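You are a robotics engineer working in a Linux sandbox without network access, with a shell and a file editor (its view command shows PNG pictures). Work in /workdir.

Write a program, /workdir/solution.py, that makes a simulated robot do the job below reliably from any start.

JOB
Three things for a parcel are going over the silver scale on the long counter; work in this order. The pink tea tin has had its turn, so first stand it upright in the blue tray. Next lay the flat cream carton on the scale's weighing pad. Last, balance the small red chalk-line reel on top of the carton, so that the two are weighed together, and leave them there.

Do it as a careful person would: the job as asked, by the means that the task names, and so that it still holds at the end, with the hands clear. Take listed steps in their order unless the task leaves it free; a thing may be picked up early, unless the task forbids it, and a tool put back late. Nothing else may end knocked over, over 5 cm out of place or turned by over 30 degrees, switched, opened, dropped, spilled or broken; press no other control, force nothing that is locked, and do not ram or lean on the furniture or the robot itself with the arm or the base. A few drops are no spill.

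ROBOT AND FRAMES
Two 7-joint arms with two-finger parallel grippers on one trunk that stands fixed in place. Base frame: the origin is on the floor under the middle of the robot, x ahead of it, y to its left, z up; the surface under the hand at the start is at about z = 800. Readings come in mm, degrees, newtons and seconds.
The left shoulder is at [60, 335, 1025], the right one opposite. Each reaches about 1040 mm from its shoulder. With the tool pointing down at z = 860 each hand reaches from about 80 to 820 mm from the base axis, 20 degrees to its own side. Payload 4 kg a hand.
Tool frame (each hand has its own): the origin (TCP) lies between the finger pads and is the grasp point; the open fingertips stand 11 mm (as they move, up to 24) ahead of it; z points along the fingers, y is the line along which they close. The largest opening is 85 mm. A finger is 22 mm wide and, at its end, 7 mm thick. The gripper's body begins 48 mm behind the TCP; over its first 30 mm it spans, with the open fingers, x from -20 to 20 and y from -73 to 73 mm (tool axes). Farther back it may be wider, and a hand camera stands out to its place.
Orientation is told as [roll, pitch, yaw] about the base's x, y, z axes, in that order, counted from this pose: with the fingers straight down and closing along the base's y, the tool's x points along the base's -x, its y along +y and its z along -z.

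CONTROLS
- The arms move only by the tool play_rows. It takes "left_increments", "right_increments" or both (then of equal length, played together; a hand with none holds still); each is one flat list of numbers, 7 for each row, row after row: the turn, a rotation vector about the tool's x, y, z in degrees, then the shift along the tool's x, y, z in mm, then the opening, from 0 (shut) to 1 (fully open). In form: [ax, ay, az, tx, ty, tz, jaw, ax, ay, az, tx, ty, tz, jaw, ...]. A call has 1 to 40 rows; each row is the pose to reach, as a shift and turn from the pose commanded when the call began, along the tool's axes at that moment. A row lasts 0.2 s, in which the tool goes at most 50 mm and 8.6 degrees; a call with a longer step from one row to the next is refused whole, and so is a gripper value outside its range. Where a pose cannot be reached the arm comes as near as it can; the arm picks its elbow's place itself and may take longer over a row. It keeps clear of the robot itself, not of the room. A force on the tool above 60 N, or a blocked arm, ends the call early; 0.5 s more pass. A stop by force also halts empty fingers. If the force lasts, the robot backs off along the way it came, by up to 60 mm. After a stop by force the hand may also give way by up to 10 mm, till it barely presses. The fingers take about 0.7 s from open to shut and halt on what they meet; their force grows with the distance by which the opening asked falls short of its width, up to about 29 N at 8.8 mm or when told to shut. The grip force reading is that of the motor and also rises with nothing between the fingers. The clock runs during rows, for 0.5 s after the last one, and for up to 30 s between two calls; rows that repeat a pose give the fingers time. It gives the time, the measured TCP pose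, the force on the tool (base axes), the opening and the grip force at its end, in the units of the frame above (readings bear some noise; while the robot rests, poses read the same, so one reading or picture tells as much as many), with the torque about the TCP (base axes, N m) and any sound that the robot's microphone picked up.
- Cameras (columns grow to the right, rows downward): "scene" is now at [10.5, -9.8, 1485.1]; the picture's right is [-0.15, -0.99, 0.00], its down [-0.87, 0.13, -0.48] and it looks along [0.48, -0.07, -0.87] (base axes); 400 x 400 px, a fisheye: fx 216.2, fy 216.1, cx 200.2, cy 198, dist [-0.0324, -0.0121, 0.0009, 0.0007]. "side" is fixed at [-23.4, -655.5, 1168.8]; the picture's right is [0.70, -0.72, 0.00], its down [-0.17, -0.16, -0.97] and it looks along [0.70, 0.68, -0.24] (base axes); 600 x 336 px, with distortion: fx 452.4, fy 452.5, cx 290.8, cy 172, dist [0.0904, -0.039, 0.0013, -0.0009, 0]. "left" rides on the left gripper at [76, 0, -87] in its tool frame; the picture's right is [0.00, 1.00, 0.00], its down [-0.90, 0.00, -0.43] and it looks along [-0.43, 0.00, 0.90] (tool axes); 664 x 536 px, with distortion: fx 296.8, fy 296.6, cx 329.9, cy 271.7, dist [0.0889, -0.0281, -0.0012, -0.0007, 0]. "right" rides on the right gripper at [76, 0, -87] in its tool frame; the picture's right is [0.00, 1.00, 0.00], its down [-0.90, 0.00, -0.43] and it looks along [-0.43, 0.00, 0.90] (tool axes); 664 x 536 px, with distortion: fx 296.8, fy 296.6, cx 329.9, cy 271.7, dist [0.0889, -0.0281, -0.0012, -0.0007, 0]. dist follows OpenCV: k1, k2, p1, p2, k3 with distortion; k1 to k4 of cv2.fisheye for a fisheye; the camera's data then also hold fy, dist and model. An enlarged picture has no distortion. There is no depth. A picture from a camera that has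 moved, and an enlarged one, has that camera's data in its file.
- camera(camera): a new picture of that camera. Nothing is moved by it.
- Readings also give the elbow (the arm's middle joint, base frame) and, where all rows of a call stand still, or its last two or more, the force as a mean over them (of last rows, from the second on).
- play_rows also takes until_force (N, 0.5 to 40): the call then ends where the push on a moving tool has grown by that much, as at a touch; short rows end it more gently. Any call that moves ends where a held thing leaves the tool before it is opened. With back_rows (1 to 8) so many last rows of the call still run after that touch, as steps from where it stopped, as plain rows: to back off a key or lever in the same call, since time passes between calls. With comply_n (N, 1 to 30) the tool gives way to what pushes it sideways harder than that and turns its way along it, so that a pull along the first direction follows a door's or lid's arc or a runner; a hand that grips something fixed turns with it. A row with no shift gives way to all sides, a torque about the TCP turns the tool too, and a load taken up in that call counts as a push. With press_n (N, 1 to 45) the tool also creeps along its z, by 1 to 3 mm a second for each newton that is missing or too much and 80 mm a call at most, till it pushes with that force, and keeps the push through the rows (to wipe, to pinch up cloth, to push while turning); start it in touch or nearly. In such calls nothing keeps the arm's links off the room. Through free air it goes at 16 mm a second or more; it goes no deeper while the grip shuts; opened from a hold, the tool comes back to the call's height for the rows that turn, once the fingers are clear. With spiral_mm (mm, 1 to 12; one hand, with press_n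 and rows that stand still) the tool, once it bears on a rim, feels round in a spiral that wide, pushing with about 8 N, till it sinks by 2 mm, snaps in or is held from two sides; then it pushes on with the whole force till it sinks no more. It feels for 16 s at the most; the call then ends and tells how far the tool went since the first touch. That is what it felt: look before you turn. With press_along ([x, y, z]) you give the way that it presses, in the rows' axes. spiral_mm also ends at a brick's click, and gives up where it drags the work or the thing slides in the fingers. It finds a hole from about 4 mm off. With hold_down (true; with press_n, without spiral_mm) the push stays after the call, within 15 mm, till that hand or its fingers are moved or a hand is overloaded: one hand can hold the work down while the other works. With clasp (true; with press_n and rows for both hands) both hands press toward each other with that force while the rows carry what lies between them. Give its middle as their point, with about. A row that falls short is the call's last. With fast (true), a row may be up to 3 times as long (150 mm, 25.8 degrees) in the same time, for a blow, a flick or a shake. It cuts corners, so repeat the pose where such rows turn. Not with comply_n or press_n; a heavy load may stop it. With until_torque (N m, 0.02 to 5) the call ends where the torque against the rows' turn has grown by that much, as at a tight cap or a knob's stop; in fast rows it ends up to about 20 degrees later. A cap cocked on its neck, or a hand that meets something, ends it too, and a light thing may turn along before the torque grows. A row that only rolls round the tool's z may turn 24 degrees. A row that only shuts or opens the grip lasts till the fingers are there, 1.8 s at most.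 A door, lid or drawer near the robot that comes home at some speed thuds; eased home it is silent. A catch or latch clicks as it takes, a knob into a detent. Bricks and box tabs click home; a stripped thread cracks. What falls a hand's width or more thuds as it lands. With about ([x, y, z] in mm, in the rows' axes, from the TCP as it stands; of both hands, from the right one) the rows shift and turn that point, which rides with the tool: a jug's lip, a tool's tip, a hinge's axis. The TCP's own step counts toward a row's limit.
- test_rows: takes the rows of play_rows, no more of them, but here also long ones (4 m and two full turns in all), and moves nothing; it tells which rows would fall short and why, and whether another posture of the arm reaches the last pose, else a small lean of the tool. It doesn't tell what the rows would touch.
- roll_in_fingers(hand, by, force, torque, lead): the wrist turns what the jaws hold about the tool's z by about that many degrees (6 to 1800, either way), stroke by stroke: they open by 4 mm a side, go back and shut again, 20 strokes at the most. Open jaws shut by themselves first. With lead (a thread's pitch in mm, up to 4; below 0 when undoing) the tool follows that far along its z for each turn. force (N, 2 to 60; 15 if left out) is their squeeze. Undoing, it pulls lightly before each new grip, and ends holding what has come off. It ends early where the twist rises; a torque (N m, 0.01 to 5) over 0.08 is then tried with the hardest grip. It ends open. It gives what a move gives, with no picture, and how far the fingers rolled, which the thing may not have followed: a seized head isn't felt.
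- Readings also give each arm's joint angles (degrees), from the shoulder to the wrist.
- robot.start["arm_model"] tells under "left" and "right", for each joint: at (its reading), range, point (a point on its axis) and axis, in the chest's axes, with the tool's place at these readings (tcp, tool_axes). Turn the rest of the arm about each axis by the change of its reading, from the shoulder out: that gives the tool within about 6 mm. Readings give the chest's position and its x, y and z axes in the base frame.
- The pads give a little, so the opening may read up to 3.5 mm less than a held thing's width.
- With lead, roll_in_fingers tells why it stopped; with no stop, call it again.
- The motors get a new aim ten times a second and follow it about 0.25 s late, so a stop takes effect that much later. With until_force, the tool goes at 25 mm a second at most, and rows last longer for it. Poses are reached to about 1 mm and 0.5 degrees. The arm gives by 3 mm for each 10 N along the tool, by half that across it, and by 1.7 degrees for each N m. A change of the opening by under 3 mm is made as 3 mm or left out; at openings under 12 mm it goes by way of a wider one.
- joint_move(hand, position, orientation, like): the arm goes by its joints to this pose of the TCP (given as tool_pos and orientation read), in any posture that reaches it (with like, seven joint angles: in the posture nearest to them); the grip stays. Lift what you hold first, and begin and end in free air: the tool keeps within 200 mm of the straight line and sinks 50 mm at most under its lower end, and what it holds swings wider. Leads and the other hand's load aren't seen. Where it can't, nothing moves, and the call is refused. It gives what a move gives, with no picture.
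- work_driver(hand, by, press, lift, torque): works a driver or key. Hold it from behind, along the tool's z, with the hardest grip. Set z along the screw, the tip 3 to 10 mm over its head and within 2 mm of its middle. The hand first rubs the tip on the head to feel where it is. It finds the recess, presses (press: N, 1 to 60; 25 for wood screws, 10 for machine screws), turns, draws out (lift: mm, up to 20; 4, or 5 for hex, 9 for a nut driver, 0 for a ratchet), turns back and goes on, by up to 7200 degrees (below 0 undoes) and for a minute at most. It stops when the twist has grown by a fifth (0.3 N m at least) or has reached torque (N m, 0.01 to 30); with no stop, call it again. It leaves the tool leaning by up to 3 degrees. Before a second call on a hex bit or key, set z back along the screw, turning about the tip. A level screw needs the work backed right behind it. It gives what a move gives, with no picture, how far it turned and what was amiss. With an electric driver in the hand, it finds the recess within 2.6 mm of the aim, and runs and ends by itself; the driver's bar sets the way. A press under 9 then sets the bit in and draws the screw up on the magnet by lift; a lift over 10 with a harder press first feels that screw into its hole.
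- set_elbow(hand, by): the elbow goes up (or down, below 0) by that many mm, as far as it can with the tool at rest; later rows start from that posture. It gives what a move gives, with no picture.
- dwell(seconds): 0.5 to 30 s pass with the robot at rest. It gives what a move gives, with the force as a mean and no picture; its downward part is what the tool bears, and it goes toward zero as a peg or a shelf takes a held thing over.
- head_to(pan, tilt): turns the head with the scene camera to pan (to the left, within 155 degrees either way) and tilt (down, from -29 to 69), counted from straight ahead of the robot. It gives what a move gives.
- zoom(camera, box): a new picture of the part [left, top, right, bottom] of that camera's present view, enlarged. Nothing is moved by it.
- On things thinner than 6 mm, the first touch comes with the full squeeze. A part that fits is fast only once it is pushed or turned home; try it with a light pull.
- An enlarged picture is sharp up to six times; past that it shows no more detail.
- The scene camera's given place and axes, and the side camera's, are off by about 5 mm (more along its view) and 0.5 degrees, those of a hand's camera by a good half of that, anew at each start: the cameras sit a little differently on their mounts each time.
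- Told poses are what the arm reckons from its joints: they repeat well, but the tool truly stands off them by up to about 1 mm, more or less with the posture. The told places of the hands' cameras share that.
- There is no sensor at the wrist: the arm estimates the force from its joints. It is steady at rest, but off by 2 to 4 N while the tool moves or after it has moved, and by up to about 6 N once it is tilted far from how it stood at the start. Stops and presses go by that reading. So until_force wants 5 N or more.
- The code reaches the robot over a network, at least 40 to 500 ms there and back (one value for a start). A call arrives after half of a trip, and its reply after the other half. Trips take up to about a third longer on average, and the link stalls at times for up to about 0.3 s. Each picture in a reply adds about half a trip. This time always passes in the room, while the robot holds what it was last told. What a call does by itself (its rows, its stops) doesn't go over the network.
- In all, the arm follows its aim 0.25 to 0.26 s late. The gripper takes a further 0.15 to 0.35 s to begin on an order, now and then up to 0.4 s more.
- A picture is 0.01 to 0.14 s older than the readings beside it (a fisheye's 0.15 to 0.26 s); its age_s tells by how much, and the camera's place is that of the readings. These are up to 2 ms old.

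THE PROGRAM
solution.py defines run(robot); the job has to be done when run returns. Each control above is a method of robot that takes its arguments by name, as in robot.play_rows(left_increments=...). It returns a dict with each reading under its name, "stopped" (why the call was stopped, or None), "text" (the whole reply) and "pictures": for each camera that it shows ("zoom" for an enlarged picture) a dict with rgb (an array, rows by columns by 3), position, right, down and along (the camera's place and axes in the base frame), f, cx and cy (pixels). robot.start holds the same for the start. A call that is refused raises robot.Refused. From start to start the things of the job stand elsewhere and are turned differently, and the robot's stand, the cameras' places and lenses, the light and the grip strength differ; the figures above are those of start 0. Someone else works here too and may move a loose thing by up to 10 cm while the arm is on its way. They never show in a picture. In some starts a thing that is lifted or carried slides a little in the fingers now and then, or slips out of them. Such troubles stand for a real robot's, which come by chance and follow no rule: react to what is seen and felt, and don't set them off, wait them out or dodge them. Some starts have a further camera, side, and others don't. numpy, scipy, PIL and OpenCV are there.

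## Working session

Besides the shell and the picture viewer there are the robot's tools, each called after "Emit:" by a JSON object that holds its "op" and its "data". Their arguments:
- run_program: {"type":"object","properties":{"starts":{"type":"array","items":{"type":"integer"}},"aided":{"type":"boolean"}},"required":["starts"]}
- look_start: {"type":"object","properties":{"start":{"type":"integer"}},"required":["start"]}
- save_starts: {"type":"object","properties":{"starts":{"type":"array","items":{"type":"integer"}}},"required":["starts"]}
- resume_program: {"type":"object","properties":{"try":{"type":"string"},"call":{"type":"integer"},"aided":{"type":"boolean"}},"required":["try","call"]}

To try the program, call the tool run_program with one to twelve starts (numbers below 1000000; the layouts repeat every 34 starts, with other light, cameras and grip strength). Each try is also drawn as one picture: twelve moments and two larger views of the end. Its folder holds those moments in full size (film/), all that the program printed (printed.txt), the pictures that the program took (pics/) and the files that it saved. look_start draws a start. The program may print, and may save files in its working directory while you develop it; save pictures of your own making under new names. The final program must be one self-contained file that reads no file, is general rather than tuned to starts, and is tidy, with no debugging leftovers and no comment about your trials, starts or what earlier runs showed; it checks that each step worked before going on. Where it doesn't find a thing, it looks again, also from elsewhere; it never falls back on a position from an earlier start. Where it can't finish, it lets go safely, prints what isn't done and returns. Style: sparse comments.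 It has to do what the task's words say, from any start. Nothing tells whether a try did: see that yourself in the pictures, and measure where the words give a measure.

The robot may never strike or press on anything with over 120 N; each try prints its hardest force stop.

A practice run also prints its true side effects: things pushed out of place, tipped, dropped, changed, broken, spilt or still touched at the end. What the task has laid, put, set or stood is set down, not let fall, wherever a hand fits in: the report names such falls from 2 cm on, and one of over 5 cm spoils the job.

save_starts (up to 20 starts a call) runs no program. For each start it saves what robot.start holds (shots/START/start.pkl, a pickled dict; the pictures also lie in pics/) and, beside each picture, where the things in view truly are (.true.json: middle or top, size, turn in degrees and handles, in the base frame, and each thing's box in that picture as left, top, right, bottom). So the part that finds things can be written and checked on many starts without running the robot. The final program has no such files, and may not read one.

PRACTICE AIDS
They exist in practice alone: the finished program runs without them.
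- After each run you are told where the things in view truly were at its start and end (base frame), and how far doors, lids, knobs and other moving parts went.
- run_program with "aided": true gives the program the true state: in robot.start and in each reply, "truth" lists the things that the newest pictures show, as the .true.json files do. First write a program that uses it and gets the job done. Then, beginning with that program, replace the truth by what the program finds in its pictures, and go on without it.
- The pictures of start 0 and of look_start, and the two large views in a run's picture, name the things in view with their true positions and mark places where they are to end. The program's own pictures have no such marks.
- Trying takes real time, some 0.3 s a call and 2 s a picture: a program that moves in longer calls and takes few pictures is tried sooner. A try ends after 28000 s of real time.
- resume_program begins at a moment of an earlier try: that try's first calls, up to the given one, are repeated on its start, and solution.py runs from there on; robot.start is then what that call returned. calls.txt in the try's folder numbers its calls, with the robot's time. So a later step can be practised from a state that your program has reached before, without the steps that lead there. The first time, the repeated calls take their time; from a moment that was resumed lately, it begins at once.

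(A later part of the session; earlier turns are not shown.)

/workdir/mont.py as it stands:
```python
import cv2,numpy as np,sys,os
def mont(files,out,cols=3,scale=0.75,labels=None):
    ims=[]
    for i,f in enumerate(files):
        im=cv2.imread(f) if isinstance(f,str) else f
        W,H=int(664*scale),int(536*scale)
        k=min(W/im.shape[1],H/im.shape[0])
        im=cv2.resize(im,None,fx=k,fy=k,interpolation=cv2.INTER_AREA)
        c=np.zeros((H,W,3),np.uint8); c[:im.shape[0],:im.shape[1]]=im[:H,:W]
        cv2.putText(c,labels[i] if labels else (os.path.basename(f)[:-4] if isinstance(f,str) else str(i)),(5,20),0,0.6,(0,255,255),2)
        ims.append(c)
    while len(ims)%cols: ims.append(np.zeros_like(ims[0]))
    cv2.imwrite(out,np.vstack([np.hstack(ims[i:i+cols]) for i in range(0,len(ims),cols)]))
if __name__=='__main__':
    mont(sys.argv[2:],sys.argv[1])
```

Emit:
{"op": "run_program", "data": {"starts": [150,151,152,153,154,155,156,157,158,159], "aided": false}}

```text
start 150: the program ran to its end; ended at 127 s after 98 calls; force stops 0; side effects: none; picture: runs/017_start150/film.png
truly, at the start (base frame, mm): tea tin middle [420.0, 0.0, 874.0], turned -90.0 degrees; parts tray middle [408.0, 288.0, 820.0], turned -49.0 degrees; small carton middle [622.0, -248.0, 809.0], turned 136.0 degrees; parts scale pan top [420.0, 0.0, 818.0], turned -90.0 degrees; chalk line reel middle [352.0, -257.0, 813.0], turned 8.0 degrees; lid middle [420.0, 0.0, 925.0], turned -90.0 degrees; concealed hinge arm middle [360.0, 294.0, 811.0], turned to -0.0 degrees (shut 0.0, open 100.0); parts scale middle [402.0, 0.0, 809.0], turned -90.0 degrees; parts scale tare button middle [316.0, -55.0, 819.0], slid to -0.0 (shut 0.0, open 2.0); disc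 sander switch middle [376.0, -470.0, 871.0], slid to 0.0 (shut 0.0, open 12.0); concealed hinge middle [330.0, 331.0, 810.0], turned -51.0 degrees; disc sander middle [373.0, -464.0, 856.0], turned -58.0 degrees; rubbing stone middle [644.0, 255.0, 810.0], turned -35.0 degrees
truly, at the end (base frame, mm): tea tin middle [438.0, 256.0, 860.0], turned -90.0 degrees; parts tray middle [408.0, 288.0, 820.0], turned -49.0 degrees; small carton middle [419.0, 1.0, 827.0], turned 90.0 degrees; parts scale pan top [420.0, 0.0, 818.0], turned -90.0 degrees; chalk line reel middle [420.0, 0.0, 849.0], turned 90.0 degrees; parts scale tare button middle [316.0, -55.0, 819.0], slid to -0.0 (shut 0.0, open 2.0); parts scale middle [402.0, 0.0, 809.0], turned -90.0 degrees; lid middle [438.0, 256.0, 911.0], turned -90.0 degrees; disc sander switch middle [376.0, -470.0, 871.0], slid to 0.0 (shut 0.0, open 12.0); disc sander middle [373.0, -464.0, 856.0], turned -58.0 degrees; wad of brown packing middle [520.0, 700.0, 870.0], turned -90.0 degrees; concealed hinge middle [330.0, 331.0, 810.0], turned -51.0 degrees; concealed hinge arm middle [360.0, 294.0, 811.0], turned to -0.0 degrees (shut 0.0, open 100.0)
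truly, parts that move: concealed hinge arm turns from 0 (shut) to 100 (open) degrees: -0 at the start, -0 to -0 on the way, -0 at the end; parts scale tare button slides from 0 (shut) to 2 (open) mm: -0 at the start, -0 to -0 on the way, -0 at the end; disc sander switch slides from 0 (shut) to 12 (open) mm: 0 at the start, 0 to 0 on the way, 0 at the end; right middle base cupboard door turns from 0 (shut) to 100 (open) degrees: 0 at the start, 0 to 0 on the way, 0 at the end
Done: the tin stands in the tray, and the reel rests on the carton on the scale's pad.

start 151: the program ran to its end; ended at 167 s after 127 calls; force stops 0; side effects: none; picture: runs/017_start151/film.png
truly, at the start (base frame, mm): tea tin middle [498.0, 234.0, 874.0], turned -90.0 degrees; parts tray middle [480.0, 454.0, 820.0], turned 0.0 degrees; small carton middle [534.0, 77.0, 809.0], turned 11.0 degrees; chalk line reel middle [374.0, -55.0, 813.0], turned -109.0 degrees; parts scale tare button middle [394.0, 179.0, 819.0], slid to -0.0 (shut 0.0, open 2.0); lid middle [498.0, 234.0, 925.0], turned -90.0 degrees; concealed hinge arm middle [444.0, 422.0, 811.0], turned to -0.0 degrees (shut 0.0, open 100.0); concealed hinge middle [397.0, 423.0, 810.0], turned -2.0 degrees; parts scale middle [480.0, 234.0, 809.0], turned -90.0 degrees; wad of brown packing middle [570.0, 750.0, 870.0], turned -90.0 degrees; rubbing stone middle [722.0, 489.0, 810.0], turned -35.0 degrees; disc sander switch middle [426.0, -420.0, 871.0], slid to 0.0 (shut 0.0, open 12.0); disc sander middle [423.0, -414.0, 856.0], turned -58.0 degrees
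truly, at the end (base frame, mm): tea tin middle [532.0, 473.0, 860.0], turned -90.0 degrees; parts tray middle [480.0, 454.0, 820.0], turned 0.0 degrees; small carton middle [500.0, 236.0, 827.0], turned 90.0 degrees; parts scale pan top [498.0, 234.0, 818.0], turned -90.0 degrees; chalk line reel middle [501.0, 236.0, 849.0], turned -90.0 degrees; lid middle [532.0, 473.0, 911.0], turned -90.0 degrees; disc sander switch middle [426.0, -420.0, 871.0], slid to 0.0 (shut 0.0, open 12.0); disc sander middle [423.0, -414.0, 856.0], turned -58.0 degrees; concealed hinge middle [397.0, 423.0, 810.0], turned -2.0 degrees; concealed hinge arm middle [444.0, 422.0, 811.0], turned to -0.0 degrees (shut 0.0, open 100.0); wad of brown packing middle [570.0, 750.0, 870.0], turned -90.0 degrees; parts scale middle [480.0, 234.0, 809.0], turned -90.0 degrees; parts scale tare button middle [394.0, 179.0, 819.0], slid to -0.0 (shut 0.0, open 2.0)
truly, parts that move: parts scale tare button slides from 0 (shut) to 2 (open) mm: -0 at the start, -0 to -0 on the way, -0 at the end; concealed hinge arm turns from 0 (shut) to 100 (open) degrees: -0 at the start, -0 to -0 on the way, -0 at the end; disc sander switch slides from 0 (shut) to 12 (open) mm: 0 at the start, 0 to 0 on the way, 0 at the end
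lay carton on pad: it slipped out of the fingers
Done: the tin stands in the tray, and the reel rests on the carton on the scale's pad.

start 152: the program ran to its end; ended at 145 s after 110 calls; force stops 0; side effects: none; picture: runs/017_start152/film.png
truly, at the start (base frame, mm): tea tin middle [498.0, 34.0, 874.0], turned -90.0 degrees; parts tray middle [440.0, 306.0, 820.0], turned -175.0 degrees; small carton middle [705.0, -215.0, 809.0], turned 173.0 degrees; parts scale pan top [498.0, 34.0, 818.0], turned -90.0 degrees; chalk line reel middle [365.0, -98.0, 813.0], turned -95.0 degrees; lid middle [498.0, 34.0, 925.0], turned -90.0 degrees; parts scale tare button middle [394.0, -21.0, 819.0], slid to -0.0 (shut 0.0, open 2.0); parts scale middle [480.0, 34.0, 809.0], turned -90.0 degrees; disc sander switch middle [426.0, -470.0, 871.0], slid to 0.0 (shut 0.0, open 12.0); disc sander middle [423.0, -464.0, 856.0], turned -58.0 degrees; concealed hinge arm middle [473.0, 341.0, 811.0], turned to -0.0 degrees (shut 0.0, open 100.0); concealed hinge middle [520.0, 344.0, 810.0], turned -177.0 degrees
truly, at the end (base frame, mm): tea tin middle [399.0, 288.0, 860.0], turned -90.0 degrees; parts tray middle [440.0, 306.0, 820.0], turned -175.0 degrees; small carton middle [497.0, 38.0, 827.0], turned -90.0 degrees; parts scale pan top [498.0, 34.0, 818.0], turned -90.0 degrees; chalk line reel middle [497.0, 38.0, 849.0], turned -90.0 degrees; lid middle [399.0, 288.0, 911.0], turned -90.0 degrees; disc sander switch middle [426.0, -470.0, 871.0], slid to 0.0 (shut 0.0, open 12.0); disc sander middle [423.0, -464.0, 856.0], turned -58.0 degrees; parts scale middle [480.0, 34.0, 809.0], turned -90.0 degrees; concealed hinge arm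 middle [473.0, 341.0, 811.0], turned to -0.0 degrees (shut 0.0, open 100.0); concealed hinge middle [520.0, 344.0, 810.0], turned -177.0 degrees; wad of brown packing middle [570.0, 700.0, 870.0], turned -90.0 degrees
truly, parts that move: parts scale tare button slides from 0 (shut) to 2 (open) mm: -0 at the start, -0 to -0 on the way, -0 at the end; disc sander switch slides from 0 (shut) to 12 (open) mm: 0 at the start, 0 to 0 on the way, 0 at the end; concealed hinge arm turns from 0 (shut) to 100 (open) degrees: -0 at the start, -0 to -0 on the way, -0 at the end
Done: the tin stands in the tray, and the reel rests on the carton on the scale's pad.

start 153: the program ran to its end; ended at 182 s after 99 calls; force stops 0; side effects: none; picture: runs/017_start153/film.png
truly, at the start (base frame, mm): tea tin middle [498.0, 157.0, 874.0], turned -90.0 degrees; parts tray middle [480.0, 377.0, 820.0], turned 0.0 degrees; small carton middle [535.0, -82.0, 809.0], turned -46.0 degrees; parts scale pan top [498.0, 157.0, 818.0], turned -90.0 degrees; chalk line reel middle [369.0, -245.0, 813.0], turned 158.0 degrees; lid middle [498.0, 157.0, 925.0], turned -90.0 degrees; concealed hinge arm middle [444.0, 345.0, 811.0], turned to -0.0 degrees (shut 0.0, open 100.0); concealed hinge middle [397.0, 346.0, 810.0], turned -2.0 degrees; parts scale middle [480.0, 157.0, 809.0], turned -90.0 degrees; parts scale tare button middle [394.0, 102.0, 819.0], slid to -0.0 (shut 0.0, open 2.0); rubbing stone middle [722.0, 411.0, 810.0], turned -35.0 degrees; disc sander switch middle [426.0, -470.0, 871.0], slid to 0.0 (shut 0.0, open 12.0)
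truly, at the end (base frame, mm): tea tin middle [533.0, 396.0, 860.0], turned -90.0 degrees; parts tray middle [480.0, 377.0, 820.0], turned 0.0 degrees; small carton middle [502.0, 160.0, 827.0], turned -90.0 degrees; parts scale pan top [498.0, 157.0, 818.0], turned -90.0 degrees; chalk line reel middle [502.0, 159.0, 849.0], turned -91.0 degrees; lid middle [533.0, 396.0, 911.0], turned -90.0 degrees; disc sander switch middle [426.0, -470.0, 871.0], slid to 0.0 (shut 0.0, open 12.0); disc sander middle [423.0, -464.0, 856.0], turned -58.0 degrees; concealed hinge middle [397.0, 346.0, 810.0], turned -2.0 degrees; concealed hinge arm middle [444.0, 345.0, 811.0], turned to -0.0 degrees (shut 0.0, open 100.0); wad of brown packing middle [570.0, 700.0, 870.0], turned -90.0 degrees; parts scale tare button middle [394.0, 102.0, 819.0], slid to -0.0 (shut 0.0, open 2.0); parts scale middle [480.0, 157.0, 809.0], turned -90.0 degrees
truly, parts that move: concealed hinge arm turns from 0 (shut) to 100 (open) degrees: -0 at the start, -0 to -0 on the way, -0 at the end; parts scale tare button slides from 0 (shut) to 2 (open) mm: -0 at the start, -0 to -0 on the way, -0 at the end; disc sander switch slides from 0 (shut) to 12 (open) mm: 0 at the start, 0 to 0 on the way, 0 at the end; right middle base cupboard door turns from 0 (shut) to 100 (open) degrees: 0 at the start, 0 to 0 on the way, 0 at the end
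Done: the tin stands in the tray, and the reel rests on the carton on the scale's pad.

start 154: the program ran to its end; ended at 157 s after 120 calls; force stops 0; side effects: none; picture: runs/017_start154/film.png
truly, at the start (base frame, mm): tea tin middle [548.0, 189.0, 874.0], turned -90.0 degrees; parts tray middle [530.0, 409.0, 820.0], turned 0.0 degrees; small carton middle [613.0, 15.0, 809.0], turned -17.0 degrees; chalk line reel middle [486.0, -158.0, 813.0], turned -118.0 degrees; lid middle [548.0, 189.0, 925.0], turned -90.0 degrees; parts scale tare button middle [444.0, 134.0, 819.0], slid to -0.0 (shut 0.0, open 2.0); concealed hinge middle [447.0, 378.0, 810.0], turned -2.0 degrees; parts scale middle [530.0, 189.0, 809.0], turned -90.0 degrees; concealed hinge arm middle [494.0, 377.0, 811.0], turned to -0.0 degrees (shut 0.0, open 100.0); disc sander switch middle [476.0, -420.0, 871.0], slid to 0.0 (shut 0.0, open 12.0); disc sander middle [473.0, -414.0, 856.0], turned -58.0 degrees
truly, at the end (base frame, mm): tea tin middle [587.0, 407.0, 860.0], turned -91.0 degrees; parts tray middle [530.0, 409.0, 820.0], turned 0.0 degrees; small carton middle [547.0, 192.0, 827.0], turned 90.0 degrees; parts scale pan top [548.0, 189.0, 818.0], turned -90.0 degrees; chalk line reel middle [547.0, 192.0, 849.0], turned -90.0 degrees; disc sander switch middle [476.0, -420.0, 871.0], slid to 0.0 (shut 0.0, open 12.0); lid middle [587.0, 407.0, 911.0], turned -91.0 degrees; disc sander middle [473.0, -414.0, 856.0], turned -58.0 degrees; concealed hinge middle [447.0, 378.0, 810.0], turned -2.0 degrees; concealed hinge arm middle [494.0, 377.0, 811.0], turned to -0.0 degrees (shut 0.0, open 100.0); parts scale tare button middle [444.0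, 134.0, 819.0], slid to -0.0 (shut 0.0, open 2.0); wad of brown packing middle [620.0, 750.0, 870.0], turned -90.0 degrees
truly, parts that move: parts scale tare button slides from 0 (shut) to 2 (open) mm: -0 at the start, -0 to -0 on the way, -0 at the end; concealed hinge arm turns from 0 (shut) to 100 (open) degrees: -0 at the start, -0 to -0 on the way, -0 at the end; disc sander switch slides from 0 (shut) to 12 (open) mm: 0 at the start, 0 to 0 on the way, 0 at the end; right middle base cupboard door turns from 0 (shut) to 100 (open) degrees: 0 at the start, 0 to 0 on the way, 0 at the end
lay carton on pad: it slipped out of the fingers
Done: the tin stands in the tray, and the reel rests on the carton on the scale's pad.

start 155: the program ran to its end; ended at 145 s after 98 calls; force stops 0; side effects: none; picture: runs/017_start155/film.png
truly, at the start (base frame, mm): tea tin middle [498.0, -11.0, 874.0], turned -90.0 degrees; parts tray middle [471.0, 260.0, 820.0], turned -141.0 degrees; small carton middle [447.0, -209.0, 809.0], turned 89.0 degrees; parts scale pan top [498.0, -11.0, 818.0], turned -90.0 degrees; chalk line reel middle [373.0, -216.0, 813.0], turned -80.0 degrees; lid middle [498.0, -11.0, 925.0], turned -90.0 degrees; parts scale tare button middle [394.0, -66.0, 819.0], slid to -0.0 (shut 0.0, open 2.0); parts scale middle [480.0, -11.0, 809.0], turned -90.0 degrees; disc sander switch middle [426.0, -520.0, 871.0], slid to 0.0 (shut 0.0, open 12.0); disc sander middle [423.0, -514.0, 856.0], turned -58.0 degrees; concealed hinge arm middle [478.0, 308.0, 811.0], turned to -0.0 degrees (shut 0.0, open 100.0); water level tube middle [784.0, -23.0, 808.0]; concealed hinge middle [515.0, 337.0, 810.0], turned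 -142.0 degrees
truly, at the end (base frame, mm): tea tin middle [434.0, 222.0, 860.0], turned -91.0 degrees; parts tray middle [471.0, 260.0, 820.0], turned -141.0 degrees; small carton middle [498.0, -9.0, 827.0], turned 90.0 degrees; parts scale pan top [498.0, -11.0, 818.0], turned -90.0 degrees; chalk line reel middle [498.0, -10.0, 849.0], turned -90.0 degrees; parts scale tare button middle [394.0, -66.0, 819.0], slid to -0.0 (shut 0.0, open 2.0); parts scale middle [480.0, -11.0, 809.0], turned -90.0 degrees; lid middle [434.0, 222.0, 911.0], turned -91.0 degrees; wad of brown packing middle [570.0, 650.0, 870.0], turned -90.0 degrees; disc sander switch middle [426.0, -520.0, 871.0], slid to 0.0 (shut 0.0, open 12.0); concealed hinge middle [515.0, 337.0, 810.0], turned -142.0 degrees; concealed hinge arm middle [478.0, 308.0, 811.0], turned to -0.0 degrees (shut 0.0, open 100.0); disc sander middle [423.0, -514.0, 856.0], turned -58.0 degrees
truly, parts that move: parts scale tare button slides from 0 (shut) to 2 (open) mm: -0 at the start, -0 to -0 on the way, -0 at the end; disc sander switch slides from 0 (shut) to 12 (open) mm: 0 at the start, 0 to 0 on the way, 0 at the end; concealed hinge arm turns from 0 (shut) to 100 (open) degrees: -0 at the start, -0 to -0 on the way, -0 at the end; right middle base cupboard door turns from 0 (shut) to 100 (open) degrees: 0 at the start, 0 to 0 on the way, 0 at the end
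Done: the tin stands in the tray, and the reel rests on the carton on the scale's pad.

start 156: the program ran to its end; ended at 132 s after 100 calls; force stops 0; side effects: none; picture: runs/017_start156/film.png
truly, at the start (base frame, mm): tea tin middle [448.0, 176.0, 874.0], turned -90.0 degrees; parts tray middle [430.0, 396.0, 820.0], turned 0.0 degrees; small carton middle [537.0, 12.0, 809.0], turned 56.0 degrees; parts scale pan top [448.0, 176.0, 818.0], turned -90.0 degrees; chalk line reel middle [462.0, -147.0, 813.0], turned 67.0 degrees; lid middle [448.0, 176.0, 925.0], turned -90.0 degrees; concealed hinge arm middle [394.0, 364.0, 811.0], turned to -0.0 degrees (shut 0.0, open 100.0); concealed hinge middle [347.0, 365.0, 810.0], turned -2.0 degrees; parts scale middle [430.0, 176.0, 809.0], turned -90.0 degrees; parts scale tare button middle [344.0, 121.0, 819.0], slid to -0.0 (shut 0.0, open 2.0); rubbing stone middle [672.0, 431.0, 810.0], turned -35.0 degrees; wad of brown packing middle [520.0, 700.0, 870.0], turned -90.0 degrees
truly, at the end (base frame, mm): tea tin middle [478.0, 405.0, 860.0], turned -92.0 degrees; parts tray middle [430.0, 396.0, 820.0], turned 0.0 degrees; small carton middle [447.0, 177.0, 827.0], turned 90.0 degrees; parts scale pan top [448.0, 176.0, 818.0], turned -90.0 degrees; chalk line reel middle [446.0, 179.0, 849.0], turned 90.0 degrees; lid middle [478.0, 405.0, 911.0], turned -92.0 degrees; disc sander switch middle [376.0, -470.0, 871.0], slid to 0.0 (shut 0.0, open 12.0); concealed hinge arm middle [394.0, 364.0, 811.0], turned to -0.0 degrees (shut 0.0, open 100.0); concealed hinge middle [347.0, 365.0, 810.0], turned -2.0 degrees; disc sander middle [373.0, -464.0, 856.0], turned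 -58.0 degrees; wad of brown packing middle [520.0, 700.0, 870.0], turned -90.0 degrees; parts scale tare button middle [344.0, 121.0, 819.0], slid to -0.0 (shut 0.0, open 2.0); rubbing stone middle [672.0, 431.0, 810.0], turned -35.0 degrees
truly, parts that move: concealed hinge arm turns from 0 (shut) to 100 (open) degrees: -0 at the start, -0 to -0 on the way, -0 at the end; parts scale tare button slides from 0 (shut) to 2 (open) mm: -0 at the start, -0 to -0 on the way, -0 at the end; disc sander switch slides from 0 (shut) to 12 (open) mm: 0 at the start, 0 to 0 on the way, 0 at the end
Done: the tin stands in the tray, and the reel rests on the carton on the scale's pad.

start 157: the program ran to its end; ended at 139 s after 111 calls; force stops 0; side effects: none; picture: runs/017_start157/film.png
truly, at the start (base frame, mm): tea tin middle [448.0, 124.0, 874.0], turned -90.0 degrees; parts tray middle [430.0, 344.0, 820.0], turned 0.0 degrees; small carton middle [468.0, -134.0, 809.0], turned -55.0 degrees; parts scale pan top [448.0, 124.0, 818.0], turned -90.0 degrees; chalk line reel middle [323.0, -259.0, 813.0], turned 135.0 degrees; lid middle [448.0, 124.0, 925.0], turned -90.0 degrees; parts scale middle [430.0, 124.0, 809.0], turned -90.0 degrees; concealed hinge arm middle [394.0, 312.0, 811.0], turned to -0.0 degrees (shut 0.0, open 100.0); concealed hinge middle [347.0, 313.0, 810.0], turned -2.0 degrees; parts scale tare button middle [344.0, 69.0, 819.0], slid to -0.0 (shut 0.0, open 2.0); disc sander switch middle [376.0, -470.0, 871.0], slid to 0.0 (shut 0.0, open 12.0); rubbing stone middle [672.0, 379.0, 810.0], turned -35.0 degrees; disc sander middle [373.0, -464.0, 856.0], turned -58.0 degrees
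truly, at the end (base frame, mm): tea tin middle [481.0, 358.0, 860.0], turned -90.0 degrees; parts tray middle [430.0, 344.0, 820.0], turned 0.0 degrees; small carton middle [445.0, 126.0, 827.0], turned -90.0 degrees; parts scale pan top [448.0, 124.0, 818.0], turned -90.0 degrees; chalk line reel middle [445.0, 124.0, 849.0], turned -90.0 degrees; lid middle [481.0, 358.0, 911.0], turned -90.0 degrees; disc sander switch middle [376.0, -470.0, 871.0], slid to 0.0 (shut 0.0, open 12.0); disc sander middle [373.0, -464.0, 856.0], turned -58.0 degrees; wad of brown packing middle [520.0, 700.0, 870.0], turned -90.0 degrees; concealed hinge arm middle [394.0, 312.0, 811.0], turned to -0.0 degrees (shut 0.0, open 100.0); concealed hinge middle [347.0, 313.0, 810.0], turned -2.0 degrees; parts scale tare button middle [344.0, 69.0, 819.0], slid to -0.0 (shut 0.0, open 2.0); parts scale middle [430.0, 124.0, 809.0], turned -90.0 degrees; rubbing stone middle [672.0, 379.0, 810.0], turned -35.0 degrees
truly, parts that move: concealed hinge arm turns from 0 (shut) to 100 (open) degrees: -0 at the start, -0 to -0 on the way, -0 at the end; parts scale tare button slides from 0 (shut) to 2 (open) mm: -0 at the start, -0 to -0 on the way, -0 at the end; disc sander switch slides from 0 (shut) to 12 (open) mm: 0 at the start, 0 to 0 on the way, 0 at the end; right middle base cupboard door turns from 0 (shut) to 100 (open) degrees: 0 at the start, 0 to 0 on the way, 0 at the end
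Done: the tin stands in the tray, and the reel rests on the carton on the scale's pad.

start 158: the program ran to its end; ended at 128 s after 100 calls; force stops 0; side effects: none; picture: runs/017_start158/film.png
truly, at the start (base frame, mm): tea tin middle [448.0, 94.0, 874.0], turned -90.0 degrees; parts tray middle [430.0, 314.0, 820.0], turned 0.0 degrees; small carton middle [532.0, -89.0, 809.0], turned 178.0 degrees; chalk line reel middle [399.0, -231.0, 813.0], turned 4.0 degrees; lid middle [448.0, 94.0, 925.0], turned -90.0 degrees; concealed hinge arm middle [394.0, 282.0, 811.0], turned to -0.0 degrees (shut 0.0, open 100.0); concealed hinge middle [347.0, 283.0, 810.0], turned -2.0 degrees; parts scale middle [430.0, 94.0, 809.0], turned -90.0 degrees; rubbing stone middle [672.0, 349.0, 810.0], turned -35.0 degrees; parts scale tare button middle [344.0, 39.0, 819.0], slid to -0.0 (shut 0.0, open 2.0); disc sander switch middle [376.0, -470.0, 871.0], slid to 0.0 (shut 0.0, open 12.0); disc sander middle [373.0, -464.0, 856.0], turned -58.0 degrees; water level tube middle [734.0, 27.0, 808.0]; yellow bowl middle [660.0, -150.0, 1516.0], turned -90.0 degrees
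truly, at the end (base frame, mm): tea tin middle [481.0, 332.0, 860.0], turned -90.0 degrees; parts tray middle [430.0, 314.0, 820.0], turned 0.0 degrees; small carton middle [449.0, 96.0, 827.0], turned 90.0 degrees; parts scale pan top [448.0, 94.0, 818.0], turned -90.0 degrees; chalk line reel middle [449.0, 95.0, 849.0], turned 90.0 degrees; lid middle [481.0, 332.0, 911.0], turned -90.0 degrees; disc sander switch middle [376.0, -470.0, 871.0], slid to 0.0 (shut 0.0, open 12.0); disc sander middle [373.0, -464.0, 856.0], turned -58.0 degrees; parts scale tare button middle [344.0, 39.0, 819.0], slid to -0.0 (shut 0.0, open 2.0); wad of brown packing middle [520.0, 700.0, 870.0], turned -90.0 degrees; concealed hinge arm middle [394.0, 282.0, 811.0], turned to -0.0 degrees (shut 0.0, open 100.0); concealed hinge middle [347.0, 283.0, 810.0], turned -2.0 degrees; parts scale middle [430.0, 94.0, 809.0], turned -90.0 degrees
truly, parts that move: concealed hinge arm turns from 0 (shut) to 100 (open) degrees: -0 at the start, -0 to -0 on the way, -0 at the end; parts scale tare button slides from 0 (shut) to 2 (open) mm: -0 at the start, -0 to -0 on the way, -0 at the end; disc sander switch slides from 0 (shut) to 12 (open) mm: 0 at the start, 0 to 0 on the way, 0 at the end; right middle base cupboard door turns from 0 (shut) to 100 (open) degrees: 0 at the start, 0 to 0 on the way, 0 at the end
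Done: the tin stands in the tray, and the reel rests on the carton on the scale's pad.

start 159: the program ran to its end; ended at 155 s after 96 calls; force stops 0; side effects: none; picture: runs/017_start159/film.png
truly, at the start (base frame, mm): tea tin middle [448.0, 139.0, 874.0], turned -90.0 degrees; parts tray middle [430.0, 359.0, 820.0], turned 0.0 degrees; small carton middle [407.0, -235.0, 809.0], turned 29.0 degrees; chalk line reel middle [468.0, -55.0, 813.0], turned -165.0 degrees; lid middle [448.0, 139.0, 925.0], turned -90.0 degrees; concealed hinge arm middle [394.0, 327.0, 811.0], turned to -0.0 degrees (shut 0.0, open 100.0); concealed hinge middle [347.0, 328.0, 810.0], turned -2.0 degrees; parts scale tare button middle [344.0, 84.0, 819.0], slid to -0.0 (shut 0.0, open 2.0); parts scale middle [430.0, 139.0, 809.0], turned -90.0 degrees; water level tube middle [734.0, 27.0, 808.0]
truly, at the end (base frame, mm): tea tin middle [483.0, 376.0, 860.0], turned -90.0 degrees; parts tray middle [430.0, 359.0, 820.0], turned 0.0 degrees; small carton middle [450.0, 140.0, 827.0], turned 90.0 degrees; parts scale pan top [448.0, 139.0, 818.0], turned -90.0 degrees; chalk line reel middle [450.0, 139.0, 849.0], turned -90.0 degrees; lid middle [483.0, 376.0, 911.0], turned -90.0 degrees; disc sander switch middle [376.0, -470.0, 871.0], slid to 0.0 (shut 0.0, open 12.0); disc sander middle [373.0, -464.0, 856.0], turned -58.0 degrees; wad of brown packing middle [520.0, 700.0, 870.0], turned -90.0 degrees; concealed hinge arm middle [394.0, 327.0, 811.0], turned to -0.0 degrees (shut 0.0, open 100.0); concealed hinge middle [347.0, 328.0, 810.0], turned -2.0 degrees; parts scale tare button middle [344.0, 84.0, 819.0], slid to -0.0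 (shut 0.0, open 2.0); parts scale middle [430.0, 139.0, 809.0], turned -90.0 degrees; rubbing stone middle [672.0, 394.0, 810.0], turned -35.0 degrees
truly, parts that move: concealed hinge arm turns from 0 (shut) to 100 (open) degrees: -0 at the start, -0 to -0 on the way, -0 at the end; parts scale tare button slides from 0 (shut) to 2 (open) mm: -0 at the start, -0 to -0 on the way, -0 at the end; disc sander switch slides from 0 (shut) to 12 (open) mm: 0 at the start, 0 to 0 on the way, 0 at the end; right middle base cupboard door turns from 0 (shut) to 100 (open) degrees: 0 at the start, 0 to 0 on the way, 0 at the end
Done: the tin stands in the tray, and the reel rests on the carton on the scale's pad.
```

```bash
cd /workdir && python - <<'E'
import cv2,glob
from mont import mont
ims=[];labs=[]
for s in range(150,160):
    f=sorted(glob.glob(f'runs/017_start{s}/pics/*_right.png'))[-1]
    ims.append(cv2.imread(f));labs.append(str(s))
mont(ims,'m.png',cols=5,scale=0.48,labels=labs)
E
cmp solution.py src/main.py && cmp solution.py runs/017_start159/solution.py && echo same
```

```text
same
```

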